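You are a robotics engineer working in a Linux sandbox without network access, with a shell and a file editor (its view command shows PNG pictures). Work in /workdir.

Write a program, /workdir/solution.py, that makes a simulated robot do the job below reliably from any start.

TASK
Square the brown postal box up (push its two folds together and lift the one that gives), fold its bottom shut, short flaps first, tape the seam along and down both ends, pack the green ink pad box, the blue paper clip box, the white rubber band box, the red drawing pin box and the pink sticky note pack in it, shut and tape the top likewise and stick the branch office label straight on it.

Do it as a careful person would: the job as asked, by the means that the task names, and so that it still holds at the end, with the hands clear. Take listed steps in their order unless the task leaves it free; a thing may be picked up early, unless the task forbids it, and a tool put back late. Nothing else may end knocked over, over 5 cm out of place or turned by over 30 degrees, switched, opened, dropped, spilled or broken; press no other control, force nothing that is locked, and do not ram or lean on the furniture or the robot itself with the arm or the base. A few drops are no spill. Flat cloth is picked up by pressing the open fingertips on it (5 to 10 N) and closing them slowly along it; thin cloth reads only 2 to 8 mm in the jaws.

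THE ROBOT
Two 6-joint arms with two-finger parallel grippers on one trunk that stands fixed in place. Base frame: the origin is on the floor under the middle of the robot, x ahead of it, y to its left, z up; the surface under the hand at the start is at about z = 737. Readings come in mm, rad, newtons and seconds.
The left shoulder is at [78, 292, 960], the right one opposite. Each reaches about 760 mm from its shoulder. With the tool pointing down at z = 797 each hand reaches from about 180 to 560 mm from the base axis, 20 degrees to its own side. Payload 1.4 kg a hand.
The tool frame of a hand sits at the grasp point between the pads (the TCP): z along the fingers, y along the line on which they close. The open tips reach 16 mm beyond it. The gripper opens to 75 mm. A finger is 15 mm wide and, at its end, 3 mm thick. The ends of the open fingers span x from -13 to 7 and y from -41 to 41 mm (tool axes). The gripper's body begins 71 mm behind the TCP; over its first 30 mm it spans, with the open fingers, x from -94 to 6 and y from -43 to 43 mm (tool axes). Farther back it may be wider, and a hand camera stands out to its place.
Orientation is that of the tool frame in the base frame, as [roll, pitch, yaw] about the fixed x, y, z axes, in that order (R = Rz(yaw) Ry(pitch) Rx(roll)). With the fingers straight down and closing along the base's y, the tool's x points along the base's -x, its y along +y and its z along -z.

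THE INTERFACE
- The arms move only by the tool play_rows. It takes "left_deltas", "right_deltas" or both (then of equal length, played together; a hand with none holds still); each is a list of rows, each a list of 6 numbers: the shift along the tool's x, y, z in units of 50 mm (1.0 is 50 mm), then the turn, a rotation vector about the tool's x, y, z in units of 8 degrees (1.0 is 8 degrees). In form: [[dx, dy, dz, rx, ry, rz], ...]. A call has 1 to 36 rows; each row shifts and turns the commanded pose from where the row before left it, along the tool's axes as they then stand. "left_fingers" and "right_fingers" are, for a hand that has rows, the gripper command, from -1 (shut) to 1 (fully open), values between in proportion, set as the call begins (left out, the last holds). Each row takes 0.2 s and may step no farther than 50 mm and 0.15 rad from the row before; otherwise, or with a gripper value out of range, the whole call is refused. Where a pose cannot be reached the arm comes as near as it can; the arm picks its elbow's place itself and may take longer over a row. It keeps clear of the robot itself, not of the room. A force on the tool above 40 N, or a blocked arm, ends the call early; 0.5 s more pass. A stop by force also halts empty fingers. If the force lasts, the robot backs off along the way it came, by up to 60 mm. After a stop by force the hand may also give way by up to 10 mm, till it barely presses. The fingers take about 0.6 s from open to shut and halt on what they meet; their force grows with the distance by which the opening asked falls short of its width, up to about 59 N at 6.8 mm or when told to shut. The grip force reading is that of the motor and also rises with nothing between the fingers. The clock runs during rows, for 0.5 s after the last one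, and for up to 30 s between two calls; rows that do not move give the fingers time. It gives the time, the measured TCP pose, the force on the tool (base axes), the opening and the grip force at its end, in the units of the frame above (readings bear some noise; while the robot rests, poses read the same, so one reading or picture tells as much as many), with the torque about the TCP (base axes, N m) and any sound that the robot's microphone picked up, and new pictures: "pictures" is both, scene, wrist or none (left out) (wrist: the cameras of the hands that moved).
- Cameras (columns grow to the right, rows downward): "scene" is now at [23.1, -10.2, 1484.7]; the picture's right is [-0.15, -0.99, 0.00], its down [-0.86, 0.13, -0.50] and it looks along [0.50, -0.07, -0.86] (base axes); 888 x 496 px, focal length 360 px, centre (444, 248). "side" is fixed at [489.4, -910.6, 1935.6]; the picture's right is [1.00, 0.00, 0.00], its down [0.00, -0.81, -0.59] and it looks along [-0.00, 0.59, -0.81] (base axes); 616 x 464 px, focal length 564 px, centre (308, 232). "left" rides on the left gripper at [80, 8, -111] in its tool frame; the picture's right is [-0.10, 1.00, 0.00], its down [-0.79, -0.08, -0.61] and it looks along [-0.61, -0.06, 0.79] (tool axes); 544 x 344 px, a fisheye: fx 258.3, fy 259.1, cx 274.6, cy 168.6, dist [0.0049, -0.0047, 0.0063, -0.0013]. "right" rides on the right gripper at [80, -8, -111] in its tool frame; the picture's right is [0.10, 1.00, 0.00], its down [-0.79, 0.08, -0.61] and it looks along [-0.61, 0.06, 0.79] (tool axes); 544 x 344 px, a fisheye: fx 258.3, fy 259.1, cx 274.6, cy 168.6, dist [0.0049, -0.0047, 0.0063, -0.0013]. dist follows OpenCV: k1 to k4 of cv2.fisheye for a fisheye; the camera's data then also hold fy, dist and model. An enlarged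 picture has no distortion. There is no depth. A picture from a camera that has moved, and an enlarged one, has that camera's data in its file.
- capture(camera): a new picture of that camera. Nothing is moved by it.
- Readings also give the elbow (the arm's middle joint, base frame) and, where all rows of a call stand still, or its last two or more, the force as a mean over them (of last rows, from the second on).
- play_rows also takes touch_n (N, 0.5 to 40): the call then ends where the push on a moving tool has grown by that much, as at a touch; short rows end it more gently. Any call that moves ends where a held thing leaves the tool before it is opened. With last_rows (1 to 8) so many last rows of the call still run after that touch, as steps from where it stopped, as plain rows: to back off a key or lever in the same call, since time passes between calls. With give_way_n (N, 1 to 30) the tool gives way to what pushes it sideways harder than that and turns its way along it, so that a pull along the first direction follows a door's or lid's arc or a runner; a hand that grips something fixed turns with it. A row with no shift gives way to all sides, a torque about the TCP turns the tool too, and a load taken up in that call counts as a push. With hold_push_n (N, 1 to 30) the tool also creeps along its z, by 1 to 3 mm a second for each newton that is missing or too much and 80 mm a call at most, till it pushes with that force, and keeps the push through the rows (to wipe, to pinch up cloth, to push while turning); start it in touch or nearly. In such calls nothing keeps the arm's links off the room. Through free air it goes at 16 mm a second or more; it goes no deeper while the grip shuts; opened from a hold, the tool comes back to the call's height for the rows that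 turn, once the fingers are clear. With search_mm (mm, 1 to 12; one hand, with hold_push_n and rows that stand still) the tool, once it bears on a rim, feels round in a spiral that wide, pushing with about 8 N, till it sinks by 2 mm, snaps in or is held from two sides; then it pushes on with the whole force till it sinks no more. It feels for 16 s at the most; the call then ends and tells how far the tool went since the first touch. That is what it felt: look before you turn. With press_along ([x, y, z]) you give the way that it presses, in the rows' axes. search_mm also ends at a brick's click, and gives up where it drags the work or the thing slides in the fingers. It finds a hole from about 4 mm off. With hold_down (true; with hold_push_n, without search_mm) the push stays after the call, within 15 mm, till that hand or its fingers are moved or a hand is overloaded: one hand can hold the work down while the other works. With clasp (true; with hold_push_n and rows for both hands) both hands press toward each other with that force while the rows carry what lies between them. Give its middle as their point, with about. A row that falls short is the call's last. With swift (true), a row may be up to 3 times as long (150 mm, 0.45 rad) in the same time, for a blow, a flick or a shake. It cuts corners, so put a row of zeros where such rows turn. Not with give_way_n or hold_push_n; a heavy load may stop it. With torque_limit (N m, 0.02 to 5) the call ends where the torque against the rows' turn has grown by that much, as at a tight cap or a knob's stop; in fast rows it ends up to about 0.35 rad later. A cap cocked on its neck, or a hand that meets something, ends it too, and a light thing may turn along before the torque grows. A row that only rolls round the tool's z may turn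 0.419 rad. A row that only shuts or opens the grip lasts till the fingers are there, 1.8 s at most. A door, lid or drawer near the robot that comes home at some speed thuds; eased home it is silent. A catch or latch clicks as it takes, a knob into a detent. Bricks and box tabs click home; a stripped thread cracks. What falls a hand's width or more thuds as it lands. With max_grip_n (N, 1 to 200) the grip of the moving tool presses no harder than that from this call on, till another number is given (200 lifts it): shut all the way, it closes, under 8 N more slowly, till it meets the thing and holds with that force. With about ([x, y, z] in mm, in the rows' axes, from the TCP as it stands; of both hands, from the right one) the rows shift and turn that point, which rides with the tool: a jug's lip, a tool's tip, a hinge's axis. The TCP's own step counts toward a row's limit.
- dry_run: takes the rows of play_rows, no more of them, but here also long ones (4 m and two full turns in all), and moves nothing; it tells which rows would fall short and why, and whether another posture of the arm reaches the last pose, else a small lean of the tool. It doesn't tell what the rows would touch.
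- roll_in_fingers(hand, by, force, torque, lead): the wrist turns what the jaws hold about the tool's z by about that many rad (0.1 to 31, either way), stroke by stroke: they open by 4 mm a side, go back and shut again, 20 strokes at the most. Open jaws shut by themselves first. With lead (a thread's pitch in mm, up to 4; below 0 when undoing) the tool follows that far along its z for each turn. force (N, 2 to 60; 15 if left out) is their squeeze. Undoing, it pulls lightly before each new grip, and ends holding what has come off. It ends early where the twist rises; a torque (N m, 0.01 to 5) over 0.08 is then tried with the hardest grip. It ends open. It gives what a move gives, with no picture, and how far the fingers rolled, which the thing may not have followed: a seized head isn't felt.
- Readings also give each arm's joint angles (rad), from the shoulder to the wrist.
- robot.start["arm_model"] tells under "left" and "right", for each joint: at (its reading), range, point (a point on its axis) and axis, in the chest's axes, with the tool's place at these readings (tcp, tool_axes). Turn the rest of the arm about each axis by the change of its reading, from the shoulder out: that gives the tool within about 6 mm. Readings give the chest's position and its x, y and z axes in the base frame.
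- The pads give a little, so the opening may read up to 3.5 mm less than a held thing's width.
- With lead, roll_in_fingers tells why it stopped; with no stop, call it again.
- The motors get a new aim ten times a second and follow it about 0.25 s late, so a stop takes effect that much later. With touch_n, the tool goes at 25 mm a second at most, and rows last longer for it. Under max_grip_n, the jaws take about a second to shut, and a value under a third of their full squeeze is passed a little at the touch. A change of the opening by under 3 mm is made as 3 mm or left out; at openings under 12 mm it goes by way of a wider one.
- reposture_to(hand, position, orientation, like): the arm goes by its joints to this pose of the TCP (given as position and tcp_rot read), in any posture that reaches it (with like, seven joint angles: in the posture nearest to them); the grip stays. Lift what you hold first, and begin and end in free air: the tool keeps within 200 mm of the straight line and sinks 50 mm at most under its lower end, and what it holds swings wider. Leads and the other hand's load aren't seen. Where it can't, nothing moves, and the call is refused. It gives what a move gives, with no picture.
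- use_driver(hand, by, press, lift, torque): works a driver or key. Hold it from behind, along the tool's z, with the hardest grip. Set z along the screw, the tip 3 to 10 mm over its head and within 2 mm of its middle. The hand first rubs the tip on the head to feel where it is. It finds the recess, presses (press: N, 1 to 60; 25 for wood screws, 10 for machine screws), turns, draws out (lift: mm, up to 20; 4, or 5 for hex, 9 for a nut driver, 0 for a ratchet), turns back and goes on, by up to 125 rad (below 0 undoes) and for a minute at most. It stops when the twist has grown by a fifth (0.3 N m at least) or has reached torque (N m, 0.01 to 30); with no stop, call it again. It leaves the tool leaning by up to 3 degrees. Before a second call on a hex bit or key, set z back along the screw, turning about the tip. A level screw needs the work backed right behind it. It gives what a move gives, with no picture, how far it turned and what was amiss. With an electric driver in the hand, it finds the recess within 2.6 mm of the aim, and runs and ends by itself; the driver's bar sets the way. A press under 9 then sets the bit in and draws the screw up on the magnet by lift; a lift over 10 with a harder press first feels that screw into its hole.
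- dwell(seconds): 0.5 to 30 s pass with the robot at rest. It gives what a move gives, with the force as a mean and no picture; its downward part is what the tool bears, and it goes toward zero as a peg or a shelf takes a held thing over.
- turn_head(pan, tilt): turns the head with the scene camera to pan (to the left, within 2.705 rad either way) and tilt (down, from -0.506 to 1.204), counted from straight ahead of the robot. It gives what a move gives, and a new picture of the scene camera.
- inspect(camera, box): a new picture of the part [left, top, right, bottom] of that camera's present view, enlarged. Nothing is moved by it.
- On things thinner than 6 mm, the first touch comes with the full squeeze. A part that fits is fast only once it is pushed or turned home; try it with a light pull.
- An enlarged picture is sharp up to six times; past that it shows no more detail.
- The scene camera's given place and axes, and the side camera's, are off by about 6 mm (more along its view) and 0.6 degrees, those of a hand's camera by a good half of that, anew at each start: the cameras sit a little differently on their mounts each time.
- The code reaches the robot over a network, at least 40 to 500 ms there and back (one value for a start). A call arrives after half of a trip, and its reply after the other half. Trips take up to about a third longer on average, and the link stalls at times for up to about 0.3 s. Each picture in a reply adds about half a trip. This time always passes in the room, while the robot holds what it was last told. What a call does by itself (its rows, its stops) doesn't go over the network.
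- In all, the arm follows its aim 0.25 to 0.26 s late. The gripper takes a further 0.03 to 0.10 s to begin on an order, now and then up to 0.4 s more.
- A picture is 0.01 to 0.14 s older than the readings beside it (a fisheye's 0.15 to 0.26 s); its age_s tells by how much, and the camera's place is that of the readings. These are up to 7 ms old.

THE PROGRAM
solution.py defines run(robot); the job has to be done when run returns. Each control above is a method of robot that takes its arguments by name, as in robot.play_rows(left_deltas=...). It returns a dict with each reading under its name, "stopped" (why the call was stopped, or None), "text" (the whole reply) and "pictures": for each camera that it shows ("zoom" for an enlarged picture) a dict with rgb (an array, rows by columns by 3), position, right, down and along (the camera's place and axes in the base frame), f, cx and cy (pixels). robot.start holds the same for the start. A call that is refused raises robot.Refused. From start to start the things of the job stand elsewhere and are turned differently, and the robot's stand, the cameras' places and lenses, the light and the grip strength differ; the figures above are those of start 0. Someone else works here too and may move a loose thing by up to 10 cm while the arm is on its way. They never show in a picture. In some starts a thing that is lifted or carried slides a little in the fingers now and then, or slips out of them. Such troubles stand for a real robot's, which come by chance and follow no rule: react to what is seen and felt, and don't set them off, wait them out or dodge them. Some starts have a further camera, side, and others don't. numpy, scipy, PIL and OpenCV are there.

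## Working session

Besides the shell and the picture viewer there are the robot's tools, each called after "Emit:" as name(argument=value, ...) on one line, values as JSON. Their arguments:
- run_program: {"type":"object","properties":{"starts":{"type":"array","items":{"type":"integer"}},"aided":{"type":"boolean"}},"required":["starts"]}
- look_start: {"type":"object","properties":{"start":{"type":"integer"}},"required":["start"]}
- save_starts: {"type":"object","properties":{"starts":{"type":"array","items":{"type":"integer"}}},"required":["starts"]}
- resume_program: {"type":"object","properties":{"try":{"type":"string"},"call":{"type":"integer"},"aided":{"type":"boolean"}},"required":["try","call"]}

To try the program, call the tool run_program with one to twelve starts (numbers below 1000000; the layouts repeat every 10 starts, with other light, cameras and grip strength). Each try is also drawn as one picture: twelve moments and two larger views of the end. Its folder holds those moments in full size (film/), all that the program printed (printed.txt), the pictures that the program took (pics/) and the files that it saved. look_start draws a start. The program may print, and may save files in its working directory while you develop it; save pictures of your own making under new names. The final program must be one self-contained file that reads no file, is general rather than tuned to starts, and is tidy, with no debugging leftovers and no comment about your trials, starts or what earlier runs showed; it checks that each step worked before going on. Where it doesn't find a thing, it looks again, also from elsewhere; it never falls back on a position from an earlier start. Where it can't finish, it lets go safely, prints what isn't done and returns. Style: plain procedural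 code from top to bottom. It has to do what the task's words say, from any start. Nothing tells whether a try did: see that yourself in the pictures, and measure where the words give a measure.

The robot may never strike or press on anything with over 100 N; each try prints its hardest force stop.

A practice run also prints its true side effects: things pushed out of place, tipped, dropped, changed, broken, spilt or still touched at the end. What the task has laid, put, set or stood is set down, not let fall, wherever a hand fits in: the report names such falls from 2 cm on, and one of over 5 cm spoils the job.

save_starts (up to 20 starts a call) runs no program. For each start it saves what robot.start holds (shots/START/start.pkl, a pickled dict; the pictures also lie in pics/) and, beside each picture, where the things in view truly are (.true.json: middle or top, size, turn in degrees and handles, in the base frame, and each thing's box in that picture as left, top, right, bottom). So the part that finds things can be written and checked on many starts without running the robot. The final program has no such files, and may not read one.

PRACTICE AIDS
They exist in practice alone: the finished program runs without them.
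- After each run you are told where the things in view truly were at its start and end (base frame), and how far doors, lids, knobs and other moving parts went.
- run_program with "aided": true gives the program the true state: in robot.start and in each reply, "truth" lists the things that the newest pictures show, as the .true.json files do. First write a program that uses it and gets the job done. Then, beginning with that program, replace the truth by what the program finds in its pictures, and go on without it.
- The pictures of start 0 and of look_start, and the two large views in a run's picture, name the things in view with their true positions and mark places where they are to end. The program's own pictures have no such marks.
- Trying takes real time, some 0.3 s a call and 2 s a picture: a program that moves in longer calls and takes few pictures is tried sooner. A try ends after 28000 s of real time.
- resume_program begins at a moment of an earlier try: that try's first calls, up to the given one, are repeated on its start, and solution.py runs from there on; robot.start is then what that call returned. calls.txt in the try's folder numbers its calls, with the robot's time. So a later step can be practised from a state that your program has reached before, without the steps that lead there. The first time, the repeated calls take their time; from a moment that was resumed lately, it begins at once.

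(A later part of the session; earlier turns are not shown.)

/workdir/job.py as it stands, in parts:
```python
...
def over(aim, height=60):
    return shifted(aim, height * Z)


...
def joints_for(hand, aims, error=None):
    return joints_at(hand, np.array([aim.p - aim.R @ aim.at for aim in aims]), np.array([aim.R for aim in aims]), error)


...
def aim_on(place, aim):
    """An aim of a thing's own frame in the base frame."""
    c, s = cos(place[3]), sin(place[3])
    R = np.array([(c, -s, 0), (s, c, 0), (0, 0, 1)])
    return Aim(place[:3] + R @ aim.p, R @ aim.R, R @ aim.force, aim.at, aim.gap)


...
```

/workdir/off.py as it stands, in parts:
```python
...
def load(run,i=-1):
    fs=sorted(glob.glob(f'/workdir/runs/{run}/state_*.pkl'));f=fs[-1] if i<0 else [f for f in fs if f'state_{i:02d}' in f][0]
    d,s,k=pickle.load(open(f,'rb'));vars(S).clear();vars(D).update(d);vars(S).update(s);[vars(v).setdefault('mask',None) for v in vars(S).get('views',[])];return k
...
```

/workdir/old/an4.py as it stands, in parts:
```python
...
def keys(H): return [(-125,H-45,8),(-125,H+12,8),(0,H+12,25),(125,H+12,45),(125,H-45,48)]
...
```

```bash
cd /workdir && cat src/70_tape.py src/75_pack.py
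```

```text
# ---------------------------------------------------------------- taping

ROLLER = vec(141.5, -50.5, 29)
GUN_BALLS = np.array([(x, -17.7, 29, 20) for x in (-140, -110, -80, -45)] + [(122, -38, 29, 28)]
                     + [(36.5 + x, 8.5 + y, 29, 30) for x in (-20, 20) for y in (-20, 20)])
# The gun lies with its handle toward the robot and can only be taken with the camera over the handle.
# The wrist reaches round both ends of the box only with the camera toward the roller, so the gun is turned first.
WORKING_GRIP = Aim(vec(-52, -17.7, 26), pointing(0, 88, 180), NIL, NIL, 60)
# The steeper a plain grip is, the farther back and up it has to be for the fingers' broad backs to clear the roll.
PLAIN_GRIPS = [shifted(WORKING_GRIP, vec(-back, 0, up))._replace(R=pointing(0, dip))
               for dip, back, up in ((75, 5, 3), (60, 0, 0), (90, 8, 11), (102, 22, 11))]
GUN_RIMS = np.array([face for centre, radius in ((HUB, 54), (ROLLER, 12)) for z in (5, 53) for face in ring(vec(*centre[:2], z), radius)]
                    + [np.array([(20, -43, 5), (141, -62, 5), (141, -62, 53), (20, -43, 53)])])


def gun_load(grip):
    return Load(GUN, grip, 4.3, (vec(8, -5, 29) - grip.p) @ grip.R, np.c_[(GUN_BALLS[:, :3] - grip.p) @ grip.R, GUN_BALLS[:, 3]])


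def rolling(along, height, lean, force=NIL):
    """The gun's roller over the seam, from the middle of the box's top; the handle leans forward."""
    gun = axes(-X, -cos(lean) * Z - sin(lean) * Y)
    return Aim(vec(0, along, height), gun @ WORKING_GRIP.R, force, (ROLLER - WORKING_GRIP.p) @ WORKING_GRIP.R, 0)


ON_END, ON_TOP, TAB = 6.5 * Y, Y - 7 * Z, 57
# The stroke in two halves of three legs each; the soft wrist gets round the corners only without pressing.
FIRST_HALF = [[rolling(-149, 15, 8), rolling(-146, -TAB, 0), rolling(-126, -TAB, 0), rolling(-125.5, -TAB, 0, ON_END), rolling(-125.5, -4, 5, ON_END)],
              [rolling(-126, -2, 5), rolling(-124, 16, 8), rolling(-114, 24, 10), rolling(-96, 20, 10)],
              [rolling(-93, 12, 10), rolling(-91, 12, 10, ON_TOP), rolling(10, 12, 5, ON_TOP)]]
SECOND_HALF = [[rolling(10, 12, 5, ON_TOP), rolling(100, 12, 30, ON_TOP * Z)],
               [rolling(103, 16, 40), rolling(124, 12, 52), rolling(129, -10, 55), rolling(125.5, -12, 55, -ON_END), rolling(125.5, -TAB, 55, -ON_END)],
               [rolling(130, -TAB, 30, -ON_END), rolling(135, -TAB, 30), rolling(180, 25 - TAB, 25)]]


def plan_taping(box):
    """The gun's stroke; the left hand first holds both flaps shut, then steadies the box from beside the seam."""
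    top = box.place + vec(0, 0, middle(box) + 47.3, 0)

    def plan(stroke, rise, holds):
        alone = rate(paths_on(top, {"right": stroke}), ("box", "table", GUN.name), load=gun_load(WORKING_GRIP))
        if alone.ease < -4:
            return alone
        ways = ({"left": [hold] * len(stroke) + [over(hold, rise)] * 2, "right": stroke + stroke[::len(stroke) - 1]} for hold in holds)
        return easiest(rate(paths_on(top, way), ("box", "table", GUN.name), load=gun_load(WORKING_GRIP)) for way in ways)

    first = plan(sum(FIRST_HALF, []), 70, (Aim(vec(0, 78, 4), pointing(heading, dip), -21 * Z, TIP, 75)
                                           for heading, dip in by_preference((-95, -110, -80), (45, 35, 55))))
    second = plan(sum(SECOND_HALF, []), 40, (Aim(vec(60, along, 4), pointing(heading, dip), -18 * Z, TIP, 0)
                                             for along, heading, dip in by_preference((20, -20), (-150, -130, -170, -115), (35, 45, 25))))
    return Plan(min(first.ease, second.ease), {}, (starts(first.paths), starts(second.paths)))


def gun_room(place, *grips):
    """The room that the gun has at a place, and the hand in these grips on it."""
    balls = spot_on(place, GUN_BALLS[:, :3])
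    room = min(room_round(balls, (GUN.name,), GUN_BALLS[:, 3] + 6), within_table(balls[3:]) + 30, 10)
    return min([room] + [plan_gun_grip(grip, place).ease if room > -4 else room - 20 for grip in grips])


def turned_place():
    """A place near its own at which the gun lies turned for the working grip, out of the box's way."""
    home, grip = S.gun_home, S.arm["right"].load.grip

    def plan(x, y, spin):
        place = home + vec(0, 0, 0, spin)
        place[:3] += spot_on(home, grip.p + vec(x, y, 0)) - spot_on(place, grip.p)
        apart = norm(spot_on(place, GUN_BALLS[:, :3]) - S.home[:3]).min()
        return Plan(gun_room(place, grip, WORKING_GRIP) + apart / 40 - 5, {}, place)
    choices = itertools.product(range(-100, 161, 20), range(-140, 41, 20), range(0, 141, 10))
    return feasible(easiest(itertools.starmap(plan, choices), np.inf)).choice


def free_place(near):
    """A place for the gun in the hand, as near to this one as the other things now allow."""
    places = [near + vec(x, y, 0, spin) for x, y, spin in by_preference(*[(0, 12, -12, 26, -26)] * 2, (0, 10, -10, 20, -20))]
    return easiest((Plan(gun_room(place, S.arm["right"].load.grip), {}, place) for place in places), enough=-3).choice


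def check_feeder():
    """The label's feeder stands next to the gun; see whether it has been moved."""
    last = S.place[LABEL.name]
    place = find(LABEL, [S.view["right"], close_up("scene", last[:3], 240)], last[:3], 130)
    if place is not None:
        note(LABEL, place)


def fetch(thing, hand):
    """Draw a thing toward a hand's shoulder, with slanting jaws shut lightly on it."""
    place, (x, y, _, width, bottom, _) = S.place[thing.name], thing.blocks[0]

    def plan(heading, dip, roll, swing):
        here = aim_on(place, Aim(vec(x, y, bottom + 12), turn(X, roll) @ pointing(heading, dip), NIL, TIP, width + 23))
        pull = 80 * level(azimuth(SHOULDER[hand] - here.p) + swing)
        there, body = shifted(here, pull), spot_on(place, np.vstack(thing.faces)) + pull
        way = [over(here), here] + [opened(here, 0)] * 6 + [opened(there, 0)] + [there] * 3 + [over(there)]
        room = min(room_round(body, (thing.name,)), within_table([there.p]) + 30)
        return Plan(min(rate({hand: way}, (thing.name, "table")).ease, max(room, -3)), {hand: way}, pull)
    rolls = (0, 20, -20, 38, -38) if thing is GUN else (0, 10, -10)
    _, paths, pull = feasible(easiest(itertools.starmap(plan, by_preference((0, 180), (58, 70), rolls, (0, 35, -35)))))
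    travel(starts(paths))
    move(part(paths, 1), mm=10, max_grip_n=10)
    note(thing, place + np.r_[pull, 0])


def bring_in_reach(thing, hand, grip):
    """Find a thing, and fetch it if it has come to lie too far off for a grip; returns its place."""
    for _ in range(4):
        look_for(thing, hand)
        aim = aim_on(S.place[thing.name], grip)
        if joints_for(hand, [aim])[1][0] > -6:
            return S.place[thing.name]
        if thing is LABEL or norm((aim.p - SHOULDER[hand])[:2]) < 400:
            break
        fetch(thing, hand)
    raise Failed(f"the {thing.name} lies out of this grip's reach")


def reach_for(thing, hand, grip, back):
    """Take a hand to where its way to a grip on a thing begins, and see that the thing has stayed where it was."""
    planned = S.place[thing.name]
    for _ in range(2):
        expected = bring_in_reach(thing, hand, grip)
        if norm(expected - planned) > 20:
            raise Failed(f"the {thing.name} has been moved")
        views = look_from({hand: aim_on(expected, shifted(grip, back))})
        place, _, quality = fit(views, lambda _: np.array([thing.faces]), expected, vec(20, 20, 3, 10), 600)
        print("   stays", place - expected, "q %.2f" % quality)  # DEV
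        if quality > 0.22 and norm(place - expected) < 7:
            note(thing, expected + 0.7 * (place - expected))
            break
    return aim_on(S.place[thing.name], grip)


def take_gun(grip):
    aim = reach_for(GUN, "right", grip, 70 * Z)
    check_feeder()
    if not S.gun_taken:  # if it has been shifted meanwhile, it goes back near both of its places
        shift = S.place[GUN.name] - S.gun_home
        S.gun_home, S.gun_taken = S.place[GUN.name] - shift * 25 / max(norm(shift[:2]), 50), True
    move({"right": [over(aim, 30), aim]}, mm=15)
    settle("right")
    fingers("right", 0, max_grip_n=200)
    print("   gun gap", gap("right"))  # DEV
    if not 16 < gap("right") < 27:
        move({"right": [aim, over(aim)]})
        raise Failed("the fingers missed the tape gun's handle")
    S.arm["right"].load = gun_load(grip)
    del S.solids[GUN.name]


def set_down(hand, place):
    """Lower what a hand holds on to a place just below, and leave it there."""
    thing, grip = S.arm[hand].load[:2]
    aim = opened(aim_on(place, grip), 0)
    move({hand: [over(aim, 12), aim]}, mm=8)
    S.arm[hand].load = None
    note(thing, place)
    move({hand: [aim, opened(aim, grip.gap)]}, rest=2)
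    move({hand: [over(S.arm[hand].aim)]})


def put_back(hand):
    thing, grip = S.arm[hand].load[:2]
    place = free_place(S.gun_rest) if thing is GUN else S.place[thing.name]
    travel({hand: over(opened(aim_on(place, grip), 0), 70)}, pace=0.7)
    set_down(hand, place)


def plan_gun_grip(grip, *places):
    aims = [aim_on(place, grip) for place in places]
    plan = rate({"right": aims + [over(aim) for aim in aims]}, (GUN.name, "table"), grip, NOTHING)
    return plan._replace(ease=min(plan.ease, room_beside(S.solids["robot"][0], plan.paths) - 22))


def turn_gun(near):
    """Lift the gun a little, or over what is in the way, and lay it down at a place near by."""
    S.gun_rest, start, place, grip = near, S.place[GUN.name], free_place(near), S.arm["right"].load.grip
    if abs(place[3] - start[3]) > 160 or min(gun_room(start + (place - start) * share, grip) for share in (0.25, 0.5, 0.75)) < -4:
        move({"right": [over(S.arm["right"].aim, 90)]}, mm=12)
        return put_back("right")
    move({"right": [over(S.arm["right"].aim, 15)]}, mm=8)
    move({"right": [over(opened(aim_on(place, grip), 0), 15)]}, mm=12, deg=5)
    set_down("right", place)


def put_gun_home():
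    take_gun(easiest((plan_gun_grip(grip, S.place[GUN.name], S.gun_home) for grip in PLAIN_GRIPS + [WORKING_GRIP]), enough=2).choice)
    turn_gun(S.gun_home)
    look_for(GUN, "right")
    miss = S.place[GUN.name] - S.gun_home
    if norm(miss[:2]) > 45 or abs(wrap(miss[3])) > 26:
        raise Failed("the tape gun is not back in its place")


TAPE_TINT = vec(0.17, -0.3, 0)


def bare_stretches():
    """Look along the seam and down both ends; returns how many of these three stretches are seen to lack tape."""
    top = S.box.place + vec(0, 0, middle(S.box) + 47.3, 0)
    views = look_at({hand: spot_on(top, -80 * SIDE[hand] * Y) for hand in HANDS}, 330, swings={"right": (65, 50, 30, 0)})
    stretches = [(Z, np.arange(-100, 101, 10)[:, None] * Y)] + [(end, 114 * end - np.arange(8, 30, 3)[:, None] * Z) for end in (Y, -Y)]
    bare = 0
    for normal, line in stretches:
        shares = []
        for view in views:
            points = spot_on(top, line[:, None] + vec(0, -45, 45)[:, None] * X)
            pixels = project(view, points)
            facing = unit(view.p - points[:, 0]) @ turn(Z, top[3]) @ normal
            seen = (sample(np.float32(~arm_mask(view)), pixels) > 0.9).all(1) & (facing > 0.25)
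            colour = sample(tints(view), pixels) @ TAPE_TINT / dot(TAPE_TINT, TAPE_TINT)
            if seen.mean() > 0.5:
                shares.append((colour[:, 0] - colour[:, 1:].mean(1) > 0.4)[seen].mean())
                print("   tape", normal.astype(int), "%.1f %.1f" % (shares[-1], np.median(colour[:, 0] - colour[:, 1:].mean(1))), end="")  # DEV
        bare += max(shares, default=1) < 0.8
    return bare


def seat_in_jaws(views, shape, leeway, least):
    """How what the right hand holds has slid and pivoted. Its shape is given in the tool's frame and may have further values."""
    tool = feel("right", NIL)

    def held(seats):
        return tool.p + (shape(seats[:, 4:]) @ turn(Y, -seats[:, 3:4])[:, None] + seats[:, None, None, :3]) @ tool.R.T
    values, _, quality = fit(views, held, np.zeros(4 + len(leeway)), np.r_[np.zeros(4), leeway], 3000)
    print("   seat", values[4:], "q %.2f" % quality)  # DEV
    S.seats = getattr(S, "seats", [])[-1:] + [(views, tool, S.arm["right"].load.grip)]  # DEV
    return values[4:8] * (quality > least)


def reseated(aim, seat, most=20):
    """The aim that takes a held thing to the same place although it has slid and pivoted; the hand turns by most at the most."""
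    return aim._replace(R=aim.R @ turn(Y, -np.clip(seat[3], -most, most)), at=turn(Y, seat[3]) @ aim.at + seat[:3])


def line_up(along_seam):
    """The gun may have pivoted in the jaws and the box sways under the left hand; see both, and bend the stroke to them."""
    expected = S.box.place + vec(0, 0, middle(S.box) - 47.3, 0)
    scene = close_up("scene", spot_on(expected, vec(0, -70, 130)), 170)
    place = fit([scene], carton(False, 90), np.r_[expected, 90 * (WALLS + FLAPS)], np.r_[12, 12, 1, 4, RIGID], 600).values[:4]
    print("   line up", (place - expected), end="")  # DEV
    seat = seat_in_jaws([along_seam, scene], lambda _: (GUN_RIMS - WORKING_GRIP.p) @ WORKING_GRIP.R, vec(6, 4, 6, 15), 0.08)
    top, seat = place + vec(0, 0, 2 * 47.3, 0), seat * (0, 0, 1, 1)
    return [[[aim_on(top, reseated(aim, seat, 6)) for aim in leg] for leg in half] for half in (FIRST_HALF, SECOND_HALF)]


def roll_along(leg, hold, leeway=26):
    """Lead the roller through these aims against the left hand's hold; returns what was heard."""
    S.heard = ""
    move({"right": leg, "left": resisting(hold, leg, 0.55)}, mm=7, deg=4)
    print("   leg", ((feel("right").p - leg[-1].p) @ turn(Z, S.box.place[3])).round(), S.heard.replace("rip", "r").replace(", ", ""), end="")  # DEV
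    if astray("right") > leeway:
        raise Failed("the tape gun's roller has left its way")
    return S.heard


def lay_strip(first, second):
    """Roll one strip up the right end, along the seam and down the left end. Tells whether it was heard to stick all the way."""
    hold, brace = first["left"], second["left"]
    _, along_seam = look_from({"right": first["right"], "left": over(hold, 70)}, pace=0.7)
    midway = level(S.box.place[3]) * 38 * (sin(S.box.angles[1]) - sin(S.box.angles[2]))  # between the flaps' edges
    move({"left": [shifted(hold, midway + rise * Z) for rise in (60, 0 if shut(S.box) else 30)] + [hold]}, mm=8)
    (climb, corner, along), second_half = line_up(along_seam)
    trace("held")  # DEV
    sounds = [roll_along(climb, hold), roll_along(corner, hold, 35)]
    if (corner[-1].p - feel("right").p) @ level(S.box.place[3] + 90) > 14:  # the tape's pull has kept the roller below the edge
        sounds.append(roll_along([over(corner[-2], 10), over(corner[-1], 8)], hold))
    sounds.append(roll_along(along, hold))
    trace("half")  # DEV
    move({"left": [over(hold, 0), over(hold, 40)]})
    travel({"left": over(brace, 30)}, rest=0)
    move({"left": [over(brace, 0), brace]}, mm=10)
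    sounds += [roll_along(leg, brace) for leg in second_half]
    trace("taped")  # DEV
    move({"left": [over(brace, 0), over(brace, 40)]})
    first_end, *seam, second_end, _ = sounds
    return first_end.endswith("rip") and "snap" not in "".join(seam) and second_end.startswith("rip")


def tape_seam():
    if GUN.name not in S.solids:
        look_for(GUN, "right")
    if plan_gun_grip(WORKING_GRIP, S.place[GUN.name]).ease < -2:
        take_gun(easiest((plan_gun_grip(grip, S.place[GUN.name]) for grip in PLAIN_GRIPS), enough=2).choice)
        turn_gun(turned_place())
    look_at_box(vec(0, 8, 8, 0, 0))
    bring_box(azimuth(S.home) + 55, plan_taping, enough=-1)
    halves, before = feasible(plan_taping(S.box)).choice, moved(S.box, S.box.place)
    take_gun(WORKING_GRIP)
    move({"right": [over(S.arm["right"].aim, 90)]}, mm=15)
    whole = lay_strip(*halves)
    note_box(angles=90 * (WALLS + FLAPS))
    travel({"left": resting("left")})
    put_back("right")
    look_at_box(vec(0, 6, 6, 0, 0), others=[before])
    if not whole or not shut(S.box) or bare_stretches():
        raise Failed("the tape does not hold the seam from end to end")
    note_box(angles=90 * (WALLS + FLAPS))
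# ---------------------------------------------------------------- packing
# The hand is nearly as long as the box, so its slant settles where along the box it sets a thing down.

FLOOR, PACKED_END = 7.5, -99
Slot = namedtuple("Slot", "slants across right_end bottom")


def size_of(good):
    _, _, length, width, _, height = good.blocks[0]
    return length, width, height


def packing_order():
    """The goods and their slots: two at the box's right end, the two nearest in its middle, and the last on top."""
    by_distance = sorted(GOODS, key=lambda good: norm(S.place[good.name][:3] - SHOULDER["left"]))
    first, second, last = sorted(by_distance[2:], key=size_of)
    slanting = (35, 41)
    ends = [(first, Slot(slanting, -33, PACKED_END, FLOOR)), (second, Slot(slanting, 33, PACKED_END, FLOOR))]
    middles = [(good, Slot(range(0, int((80 - size_of(other)[0]) / 1.7), 3), slot.across, PACKED_END + size_of(other)[0] + 9, FLOOR))
               for good, (other, slot) in zip(by_distance[1::-1], ends)]
    return ends + middles + [(last, Slot(slanting, 26, PACKED_END, FLOOR + size_of(second)[2]))]


def plan_packing(box, good, slot):
    """The way down into a slot; the choice is the grip that goes with it."""
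    length, width, height = size_of(good)
    touching = [other.name for other in GOODS] + ["box", "table"]

    def plan(slant):
        along = max(-6 - 1.7 * slant, -62)
        grip = Aim(vec(min(slot.right_end - along, -13) + length / 2, 0, max(21, height - 5)), pointing(0, 90 - slant), NIL, NIL, width + 20)
        way = [Aim(vec(slot.across * share, along, z), turn(Y, -slot.across / 4) @ pointing(-90, 90 - lean), NIL, NIL, 0) for share, z, lean
               in ((0.5, 215, max(slant, 25)), (0.7, 110, max(slant, 6)), (0.8, 75, slant), (1, slot.bottom + grip.p[2], slant))]
        pick, put = rate({"left": [aim_on(S.place[good.name], grip)]}, touching), rate(paths_on(box.place, {"left": way}), touching, grip)
        return put._replace(ease=min(put.ease + 3, pick.ease + 9, room_beside(box_solid(box), pick.paths)))
    return easiest(map(plan, slot.slants))


def plan_all_packing(box):
    return Plan(min(plan_packing(box, good, slot).ease for good, slot in S.packing), {})


def holds(good):
    """Whether the left fingers have a good, which may have come to lie on its side."""
    return min(abs(gap("left") + 1 - size) for size in size_of(good)[1:]) < 4.5


def put_in(good, slot):
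    bring_box(azimuth(S.home), plan_all_packing, enough=0)
    _, paths, grip = plan_packing(S.box, good, slot)
    aim = reach_for(good, "left", grip, 65 * Z)
    move({"left": [over(aim, 30), aim]}, mm=15)
    settle("left")
    fingers("left", 0, rows=5, max_grip_n=22)
    print("   gap", gap("left"))  # DEV
    if not holds(good):
        move({"left": [aim, over(aim)]})
        raise Failed(f"the fingers missed the {good.name}")
    S.arm["left"].load = Load(good, grip, 0.6, -grip.p @ grip.R, np.array([np.r_[(15 * Z - grip.p) @ grip.R, 30]]))
    del S.solids[good.name]
    move({"left": [over(S.arm["left"].aim, 70)]}, mm=15, rest=0)
    travel(starts(paths))
    move(part(paths, 1, 3), mm=12)
    settle("left")
    goal = paths["left"][-1]
    move({"left": [over(goal, 4), pushing(goal, -1.5 * Z)]}, mm=7)
    short, loose = feel("left").p - goal.p, gap("left") + 9
    print("   down", grip.p, short, feel("left").force)  # DEV
    trace("in")  # DEV
    if norm(short[:2]) > 25 or slot.bottom + short[2] + size_of(good)[2] > 84 or not holds(good):
        raise Failed(f"the {good.name} did not go into the box")
    S.arm["left"].load, S.place[good.name] = None, np.r_[goal.p[:2], S.table, 0]
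    goal = over(goal, max(0, short[2] - 3))
    move({"left": [opened(goal, loose)]}, rest=2, max_grip_n=200)
    move({"left": [opened(aim, loose) for aim in [over(goal, 22)] + paths["left"][-2::-1]]}, mm=14, rest=0)


def packed(good):
    """Whether a good is in the box. One that has left the fingers near its rim or beside it is looked for."""
    def depth():
        return -distance(box_solid(S.box), S.place[good.name][:3] + 70 * Z)
    look_at_box(8 * FLAPS, hands=("left",))
    if good.name not in S.solids and depth() < 25:
        try:
            look_for(good, "left")
        except Failed:
            return depth() > -100  # so near to the box, only its walls can hide it
    return depth() > 0


def pack_next():
    good, slot = S.packing[0]
    if not packed(good):
        put_in(good, slot)
    if not packed(good):
        raise Failed(f"the {good.name} lies beside the box")
    S.solids.pop(good.name, None)
    del S.packing[0]
```

```bash
cd /workdir && cat s.sh x.sh; ./x.sh 115_start131 8 9 | cut -c1-260; ./x.sh 115_start131 21 23 | cut -c1-260
```

```text
#!/bin/bash
# s.sh n [context]: troubles of the last n runs
for d in $(ls -d /workdir/runs/*/ | sort -V | tail -${1:-1}); do echo "#### $(basename $d) $(grep -o '== [0-9a-z]* .*call [0-9]*' $d/out.txt | awk '{printf "%s:%s ", $2, $NF}' | sed 's/\b\(0\|4\|6\|1[2-5]\|17\|19\):[0-9]* //g') lifts $(grep -c 'offset span' $d/out.txt)"
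grep -B${2:-0} 'Trouble\|TEXT\|   in \|GAVE\|Error\| seat ' $d/out.txt | grep -v '^--\|STOPPED\|raise \|~~' | sed 's/ [bflr]b=[89][09]//g;s/array//g;s/  */ /g;s/ w=90//;s/Trouble with/!!/;s/; the commanded pose.*//;s/(the readings.*//' | cut -c1-170; done
#!/bin/bash
# x.sh run from to : log of these steps
awk "/^== $2 /,/== $3 /" /workdir/runs/$1*/out.txt | sed 's/ [bflr]b=[89][09]//g;s/array//g;s/  */ /g;s/ w=90//;s/Trouble with/!!/;s/; the commanded pose.*//;s/\[ /[/g' | grep -v '^ find\|^ stays\|^ gun gap\|STOPPED' | cut -c1-${4:-190}
== 8 tape_seam call 147 t 481.4
 box [485 72 68 89 51 41 90 89] moved [0 0 0] q 0.33 163 true [0.3 -5.2 1.6] yaw+0.0 w=89 bb=41 fb=51 lb=87 rb=86
 line up [0.9 -4.1 1. -0.3] seat [3.1 1.4 3. 1.5] q 0.18
177 held [-3. -6.9 1.6] yaw-0.0 w=89 bb=88 | l[-3 9 -3]F[1 -1 -23] roller 4 -142 15 lean 8 tilt 90 gap 21.8
 leg [-2. -1. -14.] r leg [-1. 2. -8.] leg [2. -2. 3.] rrr181 half [-4.4 -7.3 1.6] yaw-0.2 w=89 | l[-3 6 -5]F[0 -1 -22] r[3 1 3]F[-1 1 -7] roller 1 6 12 lean 6 tilt 92 gap 21.8
 leg [1. -1. 3.] rrr leg [2. 1. 0.] rr leg [1. -2. -3.] snap188 taped [1.7 -16.4 1.6] yaw+0.9 w=89 | l[-6 -5 1]F[0 1 -20] roller -1 192 -40 lean 24 tilt 92 gap 22.0
195 TEXT ["right hand out of reach, approached as far as the arm can: row 1 (row 1: the arm can't take that pose from this posture; short by 0.0 mm and 0.07 rad)"]
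!! taping the bottom: an arm did not follow its aim.
196 in tape_seam put_back set_down move play
197 trouble [1.6 -16.3 1.6] yaw+0.9 w=89 | 
 box [496 69 69 90 97 87 90 90] moved [10 -3 1] q 0.32 201 true [0.8 -5.5 1.6] yaw+0.3 w=89
 ease 4
 ease 4
 line up [1.9 -2. 0.8 0.3] seat [2.2 1.6 -2.1 -0.2] q 0.17
215 held [-0.1 -7.3 1.6] yaw+0.7 w=89 | l[-4 1 -5]F[-1 0 -21] roller -4 -137 13 lean 7 tilt 90 gap 21.8
 leg [-2. -1. -14.] r leg [-1. 5. -7.] leg [-0. 1. 3.] rrr219 half [-0.4 -7. 1.6] yaw+0.5 w=89 | l[-4 1 -5]F[0 0 -21] r[-1 0 3]F[-1 1 -8] roller -3 10 12 lean 5 tilt 90 gap 21.8
 leg [-0. -1. 3.] rrr leg [1. 1. 3.] rr leg [1. -0. -2.] snap226 taped [0.8 -7. 1.6] yaw+0.7 w=89 | l[-9 -8 4]F[0 1 -20] roller -3 184 -38 lean 24 tilt 90 gap 21.8
 box [497 68 69 90 94 91 90 90] moved [1 -1 0] q 0.33 236 true [1.3 -5.3 1.6] yaw+0.6 w=89
 tape [0 0 1] 1.0 1.4 tape [0 1 0] 1.0 1.4== 9 overturn call 237 t 773.3
== 21 tape_seam call 475 t 1437.8
 line up [0.1 -1. 0.5 -0. ] seat [3. -0.1 -0.6 -4.5] q 0.21
489 held [0.7 -6.7 1.8] yaw+0.2 bt=90 ft=90 lt=90 | l[-5 0 -4]F[0 0 -22] roller 11 -140 11 lean 8 tilt 94 gap 21.8
 leg [-3. -2. -10.] rsnapr leg [-4. 6. -6.] leg [-1. 2. 4.] rrr493 half [0.7 -6.7 1.8] yaw+0.2 bt=90 ft=90 lt=90 | l[-5 0 -4]F[0 0 -21] r[-2 0 4]F[-1 1 -8] roller -2 11 11 lean 6 tilt 90 gap
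 leg [-3. 2. 4.] rrr leg [-3. 1. 4.] rrsnapr leg [-2. -0. -1.] rsnap500 taped [0.6 -6.8 1.9] yaw+0.2 bt=90 ft=90 lt=90 rt=90 | l[-9 -3 2]F[1 -1 -21] roller -2 184 -39 lean 25 tilt 90 gap 21.
507 TEXT ["right hand out of reach, approached as far as the arm can: row 1 (row 1: the arm can't take that pose from this posture; short by 0.0 mm and 0.052 rad)"]
!! taping the top: an arm did not follow its aim.
508 in tape_seam put_back set_down move play
509 trouble [0.6 -6.6 1.7] yaw+0.1 bt=90 lt=90 | 
 box [492 67 64 90 83 84 90 90] moved [0 0 0] q 0.30 513 true [1. -6.7 1.8] yaw+0.1 bt=90 ft=90 lt=90 rt=90
 line up [1.5 -1.5 0.8 -0.1] seat [3.1 -0.9 -5.1 -6.4] q 0.23
528 held [1.4 -7.3 1.8] yaw+0.3 bt=90 ft=90 lt=90 | l[-6 5 -4]F[1 -1 -24] roller 16 -145 8 lean 8 tilt 96 gap 21.8
 leg [-2. -1. -13.] rrsnapr leg [-0. 2. -6.] leg [3. -2. 4.] rrr532 half [1.4 -7.3 1.8] yaw+0.3 bt=90 ft=90 lt=90 | l[-5 5 -4]F[1 -1 -23] r[3 2 4]F[-1 0 -7] roller 0 8 12 lean 6 tilt 91 gap 
 leg [3. -3. 3.] rrr leg [2. 3. -1.] rrsnapr leg [2. 0. -4.] snap539 taped [1.4 -7.7 1.9] yaw+0.2 bt=90 ft=90 lt=90 rt=90 | l[-8 -4 2]F[1 -1 -21] roller 0 184 -43 lean 24 tilt 90 gap 21.8
 box [493 66 64 90 85 95 90 90] moved [1 -1 0] q 0.33 549 true [1.6 -6.7 1.8] yaw+0.3 bt=90 ft=90 lt=90 rt=90
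 tape [0 1 0] 1.0 1.2== 22 put_gun_home call 550 t 1690.3
== 23 lay_label call 566 t 1730.9
```

```bash
cd /workdir && sed -n '188,198p' runs/115_start131/calls.txt; cat > t.py <<'EOF'
from off import *
for r in (124,130,131,132,133,135,136,137,139):
    load(f'115_start{r}',9)
    a=aim_on(S.place[GUN.name],WORKING_GRIP)
    q,m=joints_for('right',[a,over(a,25),over(a)])
    print(r,S.place[GUN.name],q[0]-S.arm['right'].error[0],m,S.arm['right'].error[0])
print(S.reply.keys())
EOF
python3 t.py; python3 - <<'EOF'
import pickle,glob
d=pickle.load(open(glob.glob('/workdir/shots/*/start.pkl')[0],'rb'))
import numpy as np
print([np.degrees(j['range']).round(1).tolist() for j in d['arm_model']['right']['joints']])
EOF
```

```text
188 606.6 s inspect
189 609.5 s play_rows
190 613.0 s play_rows
191 621.7 s play_rows
192 624.5 s play_rows
193 627.6 s play_rows
194 629.2 s play_rows
195 631.4 s play_rows
196 632.5 s reposture_to
197 633.0 s inspect
198 634.8 s play_rows
124 [ 531.2 -206.1  727.3   84.8] [-1.7 58.3 70.7 49.3 86.9 90.3] [24.2 24.2 21.9] [ 0.3 -0.   0.5  1.5  1.4  3.5]
130 [ 267.7 -265.2  741.7  108.4] [-11.3  22.2 134.5  28.3  90.6  61.7] [37.6 39.1 42.1] [-0.3 -0.4 -0.1 -3.3 -2.1 -1.8]
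131 [ 436.9 -219.2  744.2   73.1] [ -4.5  35.9 109.3  33.2  86.3 102.8] [15.2 15.1 15.1] [0.4 0.5 0.1 1.3 2.1 0.1]
132 [ 399.3 -199.4  730.9   73.6] [ -0.7  33.2 118.5  27.9  88.7 105.3] [12.1 12.1 12.1] [ 0.2  0.5  0.   0.1 -0.5  0.6]
133 [ 363.  -151.3  729.9  127.8] [ 12.2  41.9 102.2  37.8  88.7  62.8] [51.1 46.7 40.3] [-0.2  0.5  0.2 -0.9 -0.6  1.3]
135 [ 313.4 -302.3  734.1   55.9] [-24.   18.2 142.9  19.1  87.5  98.8] [17.5 17.4 17.4] [ 0.5  0.1  0.2 -0.5  0.8  1.7]
136 [ 340.5 -386.2  727.5   42.5] [-38.1  24.3 134.8  19.1  88.7 100.3] [18.7 18.6 18.6] [-0.   0.6 -0.2  1.5 -0.2 -0.9]
137 [ 269.7 -284.1  730.8  108. ] [-16.9  25.3 133.2  25.4  87.   57. ] [39.2 40.3 42.9] [ 0.9  0.3 -0.4 -2.3  1.7 -1. ]
139 [ 337.9 -428.4  742.6   31. ] [-44.1  22.6 131.9  26.7  86.6 105.9] [13.1 13.1 13.1] [ 0.   0.3 -0.2 -1.6  1.8 -1. ]
dict_keys(['stopped', 'text', 'time_s', 'left_position', 'left_tcp_rot', 'left_force', 'left_mean force', 'left_moment', 'left_finger_gap', 'left_grip_force', 'left_joint angles', 'left_elbow', 'right_position', 'right_tcp_rot', 'right_force', 'right_mean force', 'right_moment', 'right_finger_gap', 'right_grip_force', 'right_joint angles', 'right_elbow', "left joints allow a turn about the tool's z of", "right joints allow a turn about the tool's z of", 'chest position', 'chest axes', 'stops so far', 'truth', 'pictures'])Traceback (most recent call last):
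  File "<stdin>", line 4, in <module>
KeyError: 'joints'
```

```bash
cd /workdir && ./x.sh 115_start133 23 end 230; cat src/80_label.py
```

```text
== 23 lay_label call 524 t 1523.3
 box [502 44 60 90 90 90 90 90] moved [0 -1 0] q 0.30 529 true [-2.1 3.7 1.5] yaw+0.3 w=89 bt=90 ft=90 lt=90 rt=90
 style ((35, -90), np.float64(51.99999999999999), np.float64(23.999999999999975), np.float64(-90.0))
 label white 0.00 seat [-8.2 4. -2.5 -1. -10.7 -6.8] q 0.06
541 label [-2.2 3.6 1.5] yaw+0.3 w=89 bt=90 ft=90 lt=90 rt=90 | 
!! laying the label on: the label is not in the fingers.
541 in lay_label
542 trouble [-2.2 3.6 1.5] yaw+0.3 w=89 bt=90 ft=90 lt=90 rt=90 | 
 box [502 44 60 90 90 90 90 90] moved [0 0 0] q 0.31 548 true [-1.9 3.9 1.5] yaw+0.2 w=89 bt=90 ft=90 lt=90 rt=90
 style ((35, -90), np.float64(51.99999999999999), np.float64(23.999999999999975), np.float64(-90.0))
561 TEXT ['left hand out of reach, approached as far as the arm can: row 5 (row 5: the arm would meet the other arm; short by 18.0 mm and 0.087 rad)']
562 TEXT ['left hand out of reach, approached as far as the arm can: row 1 (row 1: the arm would meet the other arm; short by 40.0 mm and 0.105 rad)']
564 TEXT ['left hand out of reach, approached as far as the arm can: row 1 (row 1: the arm would meet the other arm; short by 18.0 mm and 0.087 rad)']
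 label white 0.98 seat [0.2 0.2 4.3 -0.2 1. 0.5] q 0.56
566 label [-2. 3.9 1.5] yaw+0.2 w=89 bt=90 ft=90 lt=90 rt=90 | 
567 TEXT ['right hand out of reach, approached as far as the arm can: row 1 (row 1: the arm would meet the other arm; short by 11.0 mm and 0.0 rad)']
!! laying the label on: an arm did not follow its aim.
568 in lay_label move play
569 trouble [-2. 3.9 1.5] yaw+0.2 w=89 bt=90 ft=90 lt=90 rt=90 | 
570 TEXT ['left hand out of reach, approached as far as the arm can: row 1 (row 1: the arm would meet the other arm; short by 9.0 mm and 0.017 rad)']
!! letting go: an arm did not follow its aim.
572 TEXT ['left hand out of reach, approached as far as the arm can: row 1 (row 1: the arm would meet the other arm; short by 8.0 mm and 0.017 rad)']
!! letting go: an arm did not follow its aim.
574 TEXT ['left hand out of reach, approached as far as the arm can: row 1 (row 1: the arm would meet the other arm; short by 10.0 mm and 0.035 rad)']
!! letting go: an arm did not follow its aim.
578 TEXT ['left hand out of reach, approached as far as the arm can: row 4 (row 4: the arm would meet the other arm; short by 22.0 mm and 0.105 rad)']
580 TEXT ['left hand out of reach, approached as far as the arm can: row 1 (row 1: the arm would meet the other arm; short by 25.0 mm and 0.07 rad)']
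582 TEXT ['left hand out of reach, approached as far as the arm can: row 1 (row 1: the arm would meet the other arm; short by 34.0 mm and 0.07 rad)']
 label white 0.98 seat [-0.8 -0.5 4.5 2.6 2.1 0.5] q 0.55
584 label [-2. 3.9 1.5] yaw+0.2 w=89 bt=90 ft=90 lt=90 rt=90 | 
== 24 press_label call 590 t 1684.1
 box [501 45 61 90 90 90 90 90] moved [-1 1 0] q 0.25 592 true [-2.4 2.5 1.4] yaw+0.1 w=89 bt=90 ft=90 lt=89 rt=89
593 labelled [-2.4 2.5 1.5] yaw+0.1 w=89 bt=90 ft=90 lt=89 rt=89 | 
 box [501 44 60 90 90 90 90 90] moved [0 -1 0] q 0.25 602 true [-2. 2.8 1.4] yaw+0.1 w=89 bt=90 ft=90 lt=89 rt=89
603 labelled [-2.1 2.8 1.5] yaw+0.1 w=89 bt=90 ft=90 lt=89 rt=89 | 
== end call 601 t 1752.3
# ---------------------------------------------------------------- labelling
# Aims are in the label's frame. It is taken by the end that overhangs its feeder.

def label_grip(heading, roll, dip):
    point = vec(-43 - min(abs(heading) / 6, 7), -20 * sin(heading) ** 3, LABEL_HEIGHT + 1)
    return Aim(point, turn(Y, dip) @ pointing(heading, 0, roll), NIL, TIP - 3 * X, 30)


def dip_of(grip):
    """By how much a grip bends the label's end up."""
    return np.degrees(np.arccos(abs(grip.R[2, 1])))


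def peeling(grip):
    return [shifted(grip, vec(-32, 0, 12)), grip] + [opened(shifted(grip, vec(x, 0, z)), 0) for x, z in ((0, 25), (-10, 60), (-20, 130))]


def laying(grip):
    """The label's free end comes down first; the fingers then slide off the other end."""
    slopes = np.linspace(dip_of(grip) + 14, dip_of(grip) / 3.5, 3)
    down = [opened(shifted(grip, vec(96 * (1 - cos(slope)), 0, 96 * sin(slope))), 0) for slope in slopes]
    return [over(down[0], 35), *down] + [opened(shifted(down[-1], vec(x, 0, z)), 10) for x, z in ((0, 0), (-32, 0), (-36, 25))]


def hanging_label(grip, bends=np.zeros((1, 2))):
    """The outline of the label as it hangs from the fingers, in the tool's frame, for each row of further droop and twist."""
    droop, twist = bends.T[..., None, None]
    slopes = droop * vec(0, 0, 1, 1, 1)[:, None] + vec(0, 0, 4, 10, 17)[:, None]
    lengths = np.diff(np.r_[grip.p[0], -57, np.linspace(grip.p[0], 57, 4)])[:, None]
    spine = np.cumsum(lengths * (cos(slopes) * X - sin(slopes) * Z), 1)
    across = cos(twist) * Y + sin(twist) * Z
    outline = np.hstack([spine + (38 - grip.p[1]) * across, (spine - (38 + grip.p[1]) * across)[:, ::-1]])
    return outline @ turn(Y, -dip_of(grip)) @ grip.R + grip.at


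def dabbing(place, tool, along, across):
    """Shut fingertips press on spots all over the label, from its free end on."""
    spots = [(35, 8), *itertools.product(np.linspace(49, -49, along), np.linspace(28, -28, across))]
    return [Aim(spot_on(place, vec(x, y, LABEL_HEIGHT + 1)), tool, -6 * Z, TIP + 5 * X, 0) for x, y in spots]


def label_place(box, spin=90):
    """The label goes lengthwise on the far flap."""
    return np.r_[spot_on(box.place, vec(34, 0, 95 - LABEL_HEIGHT)), box.place[3] + spin]


def plan_labelling(box):
    """The ways of laying the label and of pressing it down; the choice is the grips in taking and in laying it."""
    def picking(grip):
        plan = rate(paths_on(S.place[LABEL.name], {"right": peeling(grip)}), (LABEL.name, "box"), grip)
        return plan._replace(ease=min(plan.ease, room_beside(box_solid(box), plan.paths)))

    def putting(grip, place):
        plan = rate(paths_on(place, {"right": laying(grip)}), ("box",), (place, grip))
        return plan._replace(ease=min(plan.ease, room_beside(box_solid(box), plan.paths) + 12))

    def plan(*style):
        grips = [label_grip(*style, dip) for dip in (24, 34, 44, 52)]
        places = [label_place(box, spin) for spin in (90, -90)]
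        pick, put = easiest(map(picking, grips)), easiest(itertools.starmap(putting, itertools.product(grips, places)))
        if min(pick.ease, put.ease) < -4:
            return Plan(min(pick.ease, put.ease), {})
        dabs = (dabbing(put.choice[0], pointing(*pose), 2, 2) for pose in by_preference((-60, -30, -90, 0, -120, 30), (55, 42, 30)))
        dab = easiest(rate({"left": aims, "right": put.paths["right"][3:4] + [resting("right")] * 4}, ("box",)) for aims in dabs)
        S.style = style, dip_of(pick.choice), dip_of(put.choice[1]), put.choice[0][3] - box.place[3]  # DEV
        return Plan(min(pick.ease, put.ease, dab.ease), {**dab.paths, **put.paths}, (pick.choice, put.choice[1]))
    # Coming from the side, the fingers' broad backs have to face away from the feeder.
    styles = itertools.product(sorted(range(-77, 78, 7), key=abs), (90, -90))
    return easiest(plan(heading, roll) for heading, roll in styles if heading * roll < 45 * 90)


def take_label():
    look_for(LABEL, "right")
    look_at_box()
    bring_box(azimuth(S.home) + 15, plan_labelling, enough=0)
    _, S.labelling, (first_grip, grip) = feasible(plan_labelling(S.box))
    print("   style", S.style)  # DEV
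    reach_for(LABEL, "right", first_grip, peeling(first_grip)[0].p - first_grip.p + 45 * Z)
    way = [aim_on(S.place[LABEL.name], aim) for aim in peeling(first_grip)]
    move({"right": way[:2]}, mm=10)
    settle("right")
    S.arm["right"].load = Load(LABEL, grip, 0, NIL, np.c_[hanging_label(grip)[0, 2:-2], [15] * 6])
    for squeeze in (6, 200):  # slowly at first, lest a fingertip strike the feeder's edge
        fingers("right", 0, rows=7, max_grip_n=squeeze)
    move({"right": way[2:]}, mm=8)


def whiteness(views, points):
    """How much these points look like the label's paper, in the view that shows them best."""
    papers = [cv2.dilate(np.float32(likeness(view, WHITE) * ~arm_mask(view)), np.ones((7, 7))) for view in views]
    return max(sample(paper, project(view, points[None])).mean() for view, paper in zip(views, papers))


def lay_label():
    arm = S.arm["right"]
    if not arm.load:
        take_label()
    grip, way, pressing = arm.load.grip, S.labelling["right"], S.labelling["left"][0]
    travel({"right": way[0], "left": resting("left")}, pace=0.7)
    tool, outline = feel("right", NIL), hanging_label(grip)[0]
    blank = tool.p + (0.8 * outline[2:-2] + 0.2 * outline.mean(0)) @ tool.R.T
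    views = [close_up("scene", blank.mean(0), 130)]
    with contextlib.suppress(Failed):  # where the left hand has no room, the scene camera's picture has to do
        views += look_at({"left": blank.mean(0)}, 220)
    print("   label white %.2f" % whiteness(views, blank), end="")  # DEV
    seat = seat_in_jaws(views, lambda bends: rim(hanging_label(grip, bends)), vec(9, 6, 9, 20, 12, 12), 0.25)
    trace("label")  # DEV
    if whiteness(views, blank) < 0.3:
        arm.load = None
        raise Failed("the label is not in the fingers")
    way = [reseated(aim, seat * (1, 0, 1, 1)) for aim in way]
    move({"right": way[:4]}, mm=7)
    arm.load = None
    with contextlib.suppress(Failed):  # the free end sticks by now, pressed or not
        travel({"left": over(pressing, 50)}, rest=0)
        move({"left": [over(pressing, 0), pressing]}, mm=10)
    move({"right": way[4:5]}, rest=2)
    move({"right": way[5:]}, mm=7)
    move({"left": [over(S.arm["left"].aim, rise) for rise in (0, 40)]})


def check_label():
    """See that the label lies straight on the box; returns its place."""
    for attempt in range(3):
        centre = spot_on(label_place(S.box), LABEL_HEIGHT * Z)
        views = look_at({hand: centre for hand in HANDS}, 300, attempt) + [close_up("scene", centre, 220)]
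        place = find(LABEL, views, label_place(S.box)[:3], 70) if fit_box(views, RIGID) else None
        trace("labelled")  # DEV
        if place is not None and abs(wrap(place[3] - S.box.place[3], 90)) < 10:
            return place
    raise Failed("the label is not seen to lie straight on the box")


def press_label():
    place = check_label()
    dabs = (dabbing(place, pointing(*pose), 7, 4) for pose in by_preference((-30, -60, 0, -90), (65, 55, 42, 30)))
    first, *spots = feasible(easiest(rate({"left": aims}, ("box",)) for aims in dabs)).paths["left"]
    travel({"left": over(first, 50), "right": resting("right")})
    strokes = [aim for spot in spots for aim in (over(spot, 7), over(spot, 0), spot, spot, over(spot, 7))]
    move({"left": strokes + [over(spots[-1], 50)]}, mm=20)
    check_label()
```

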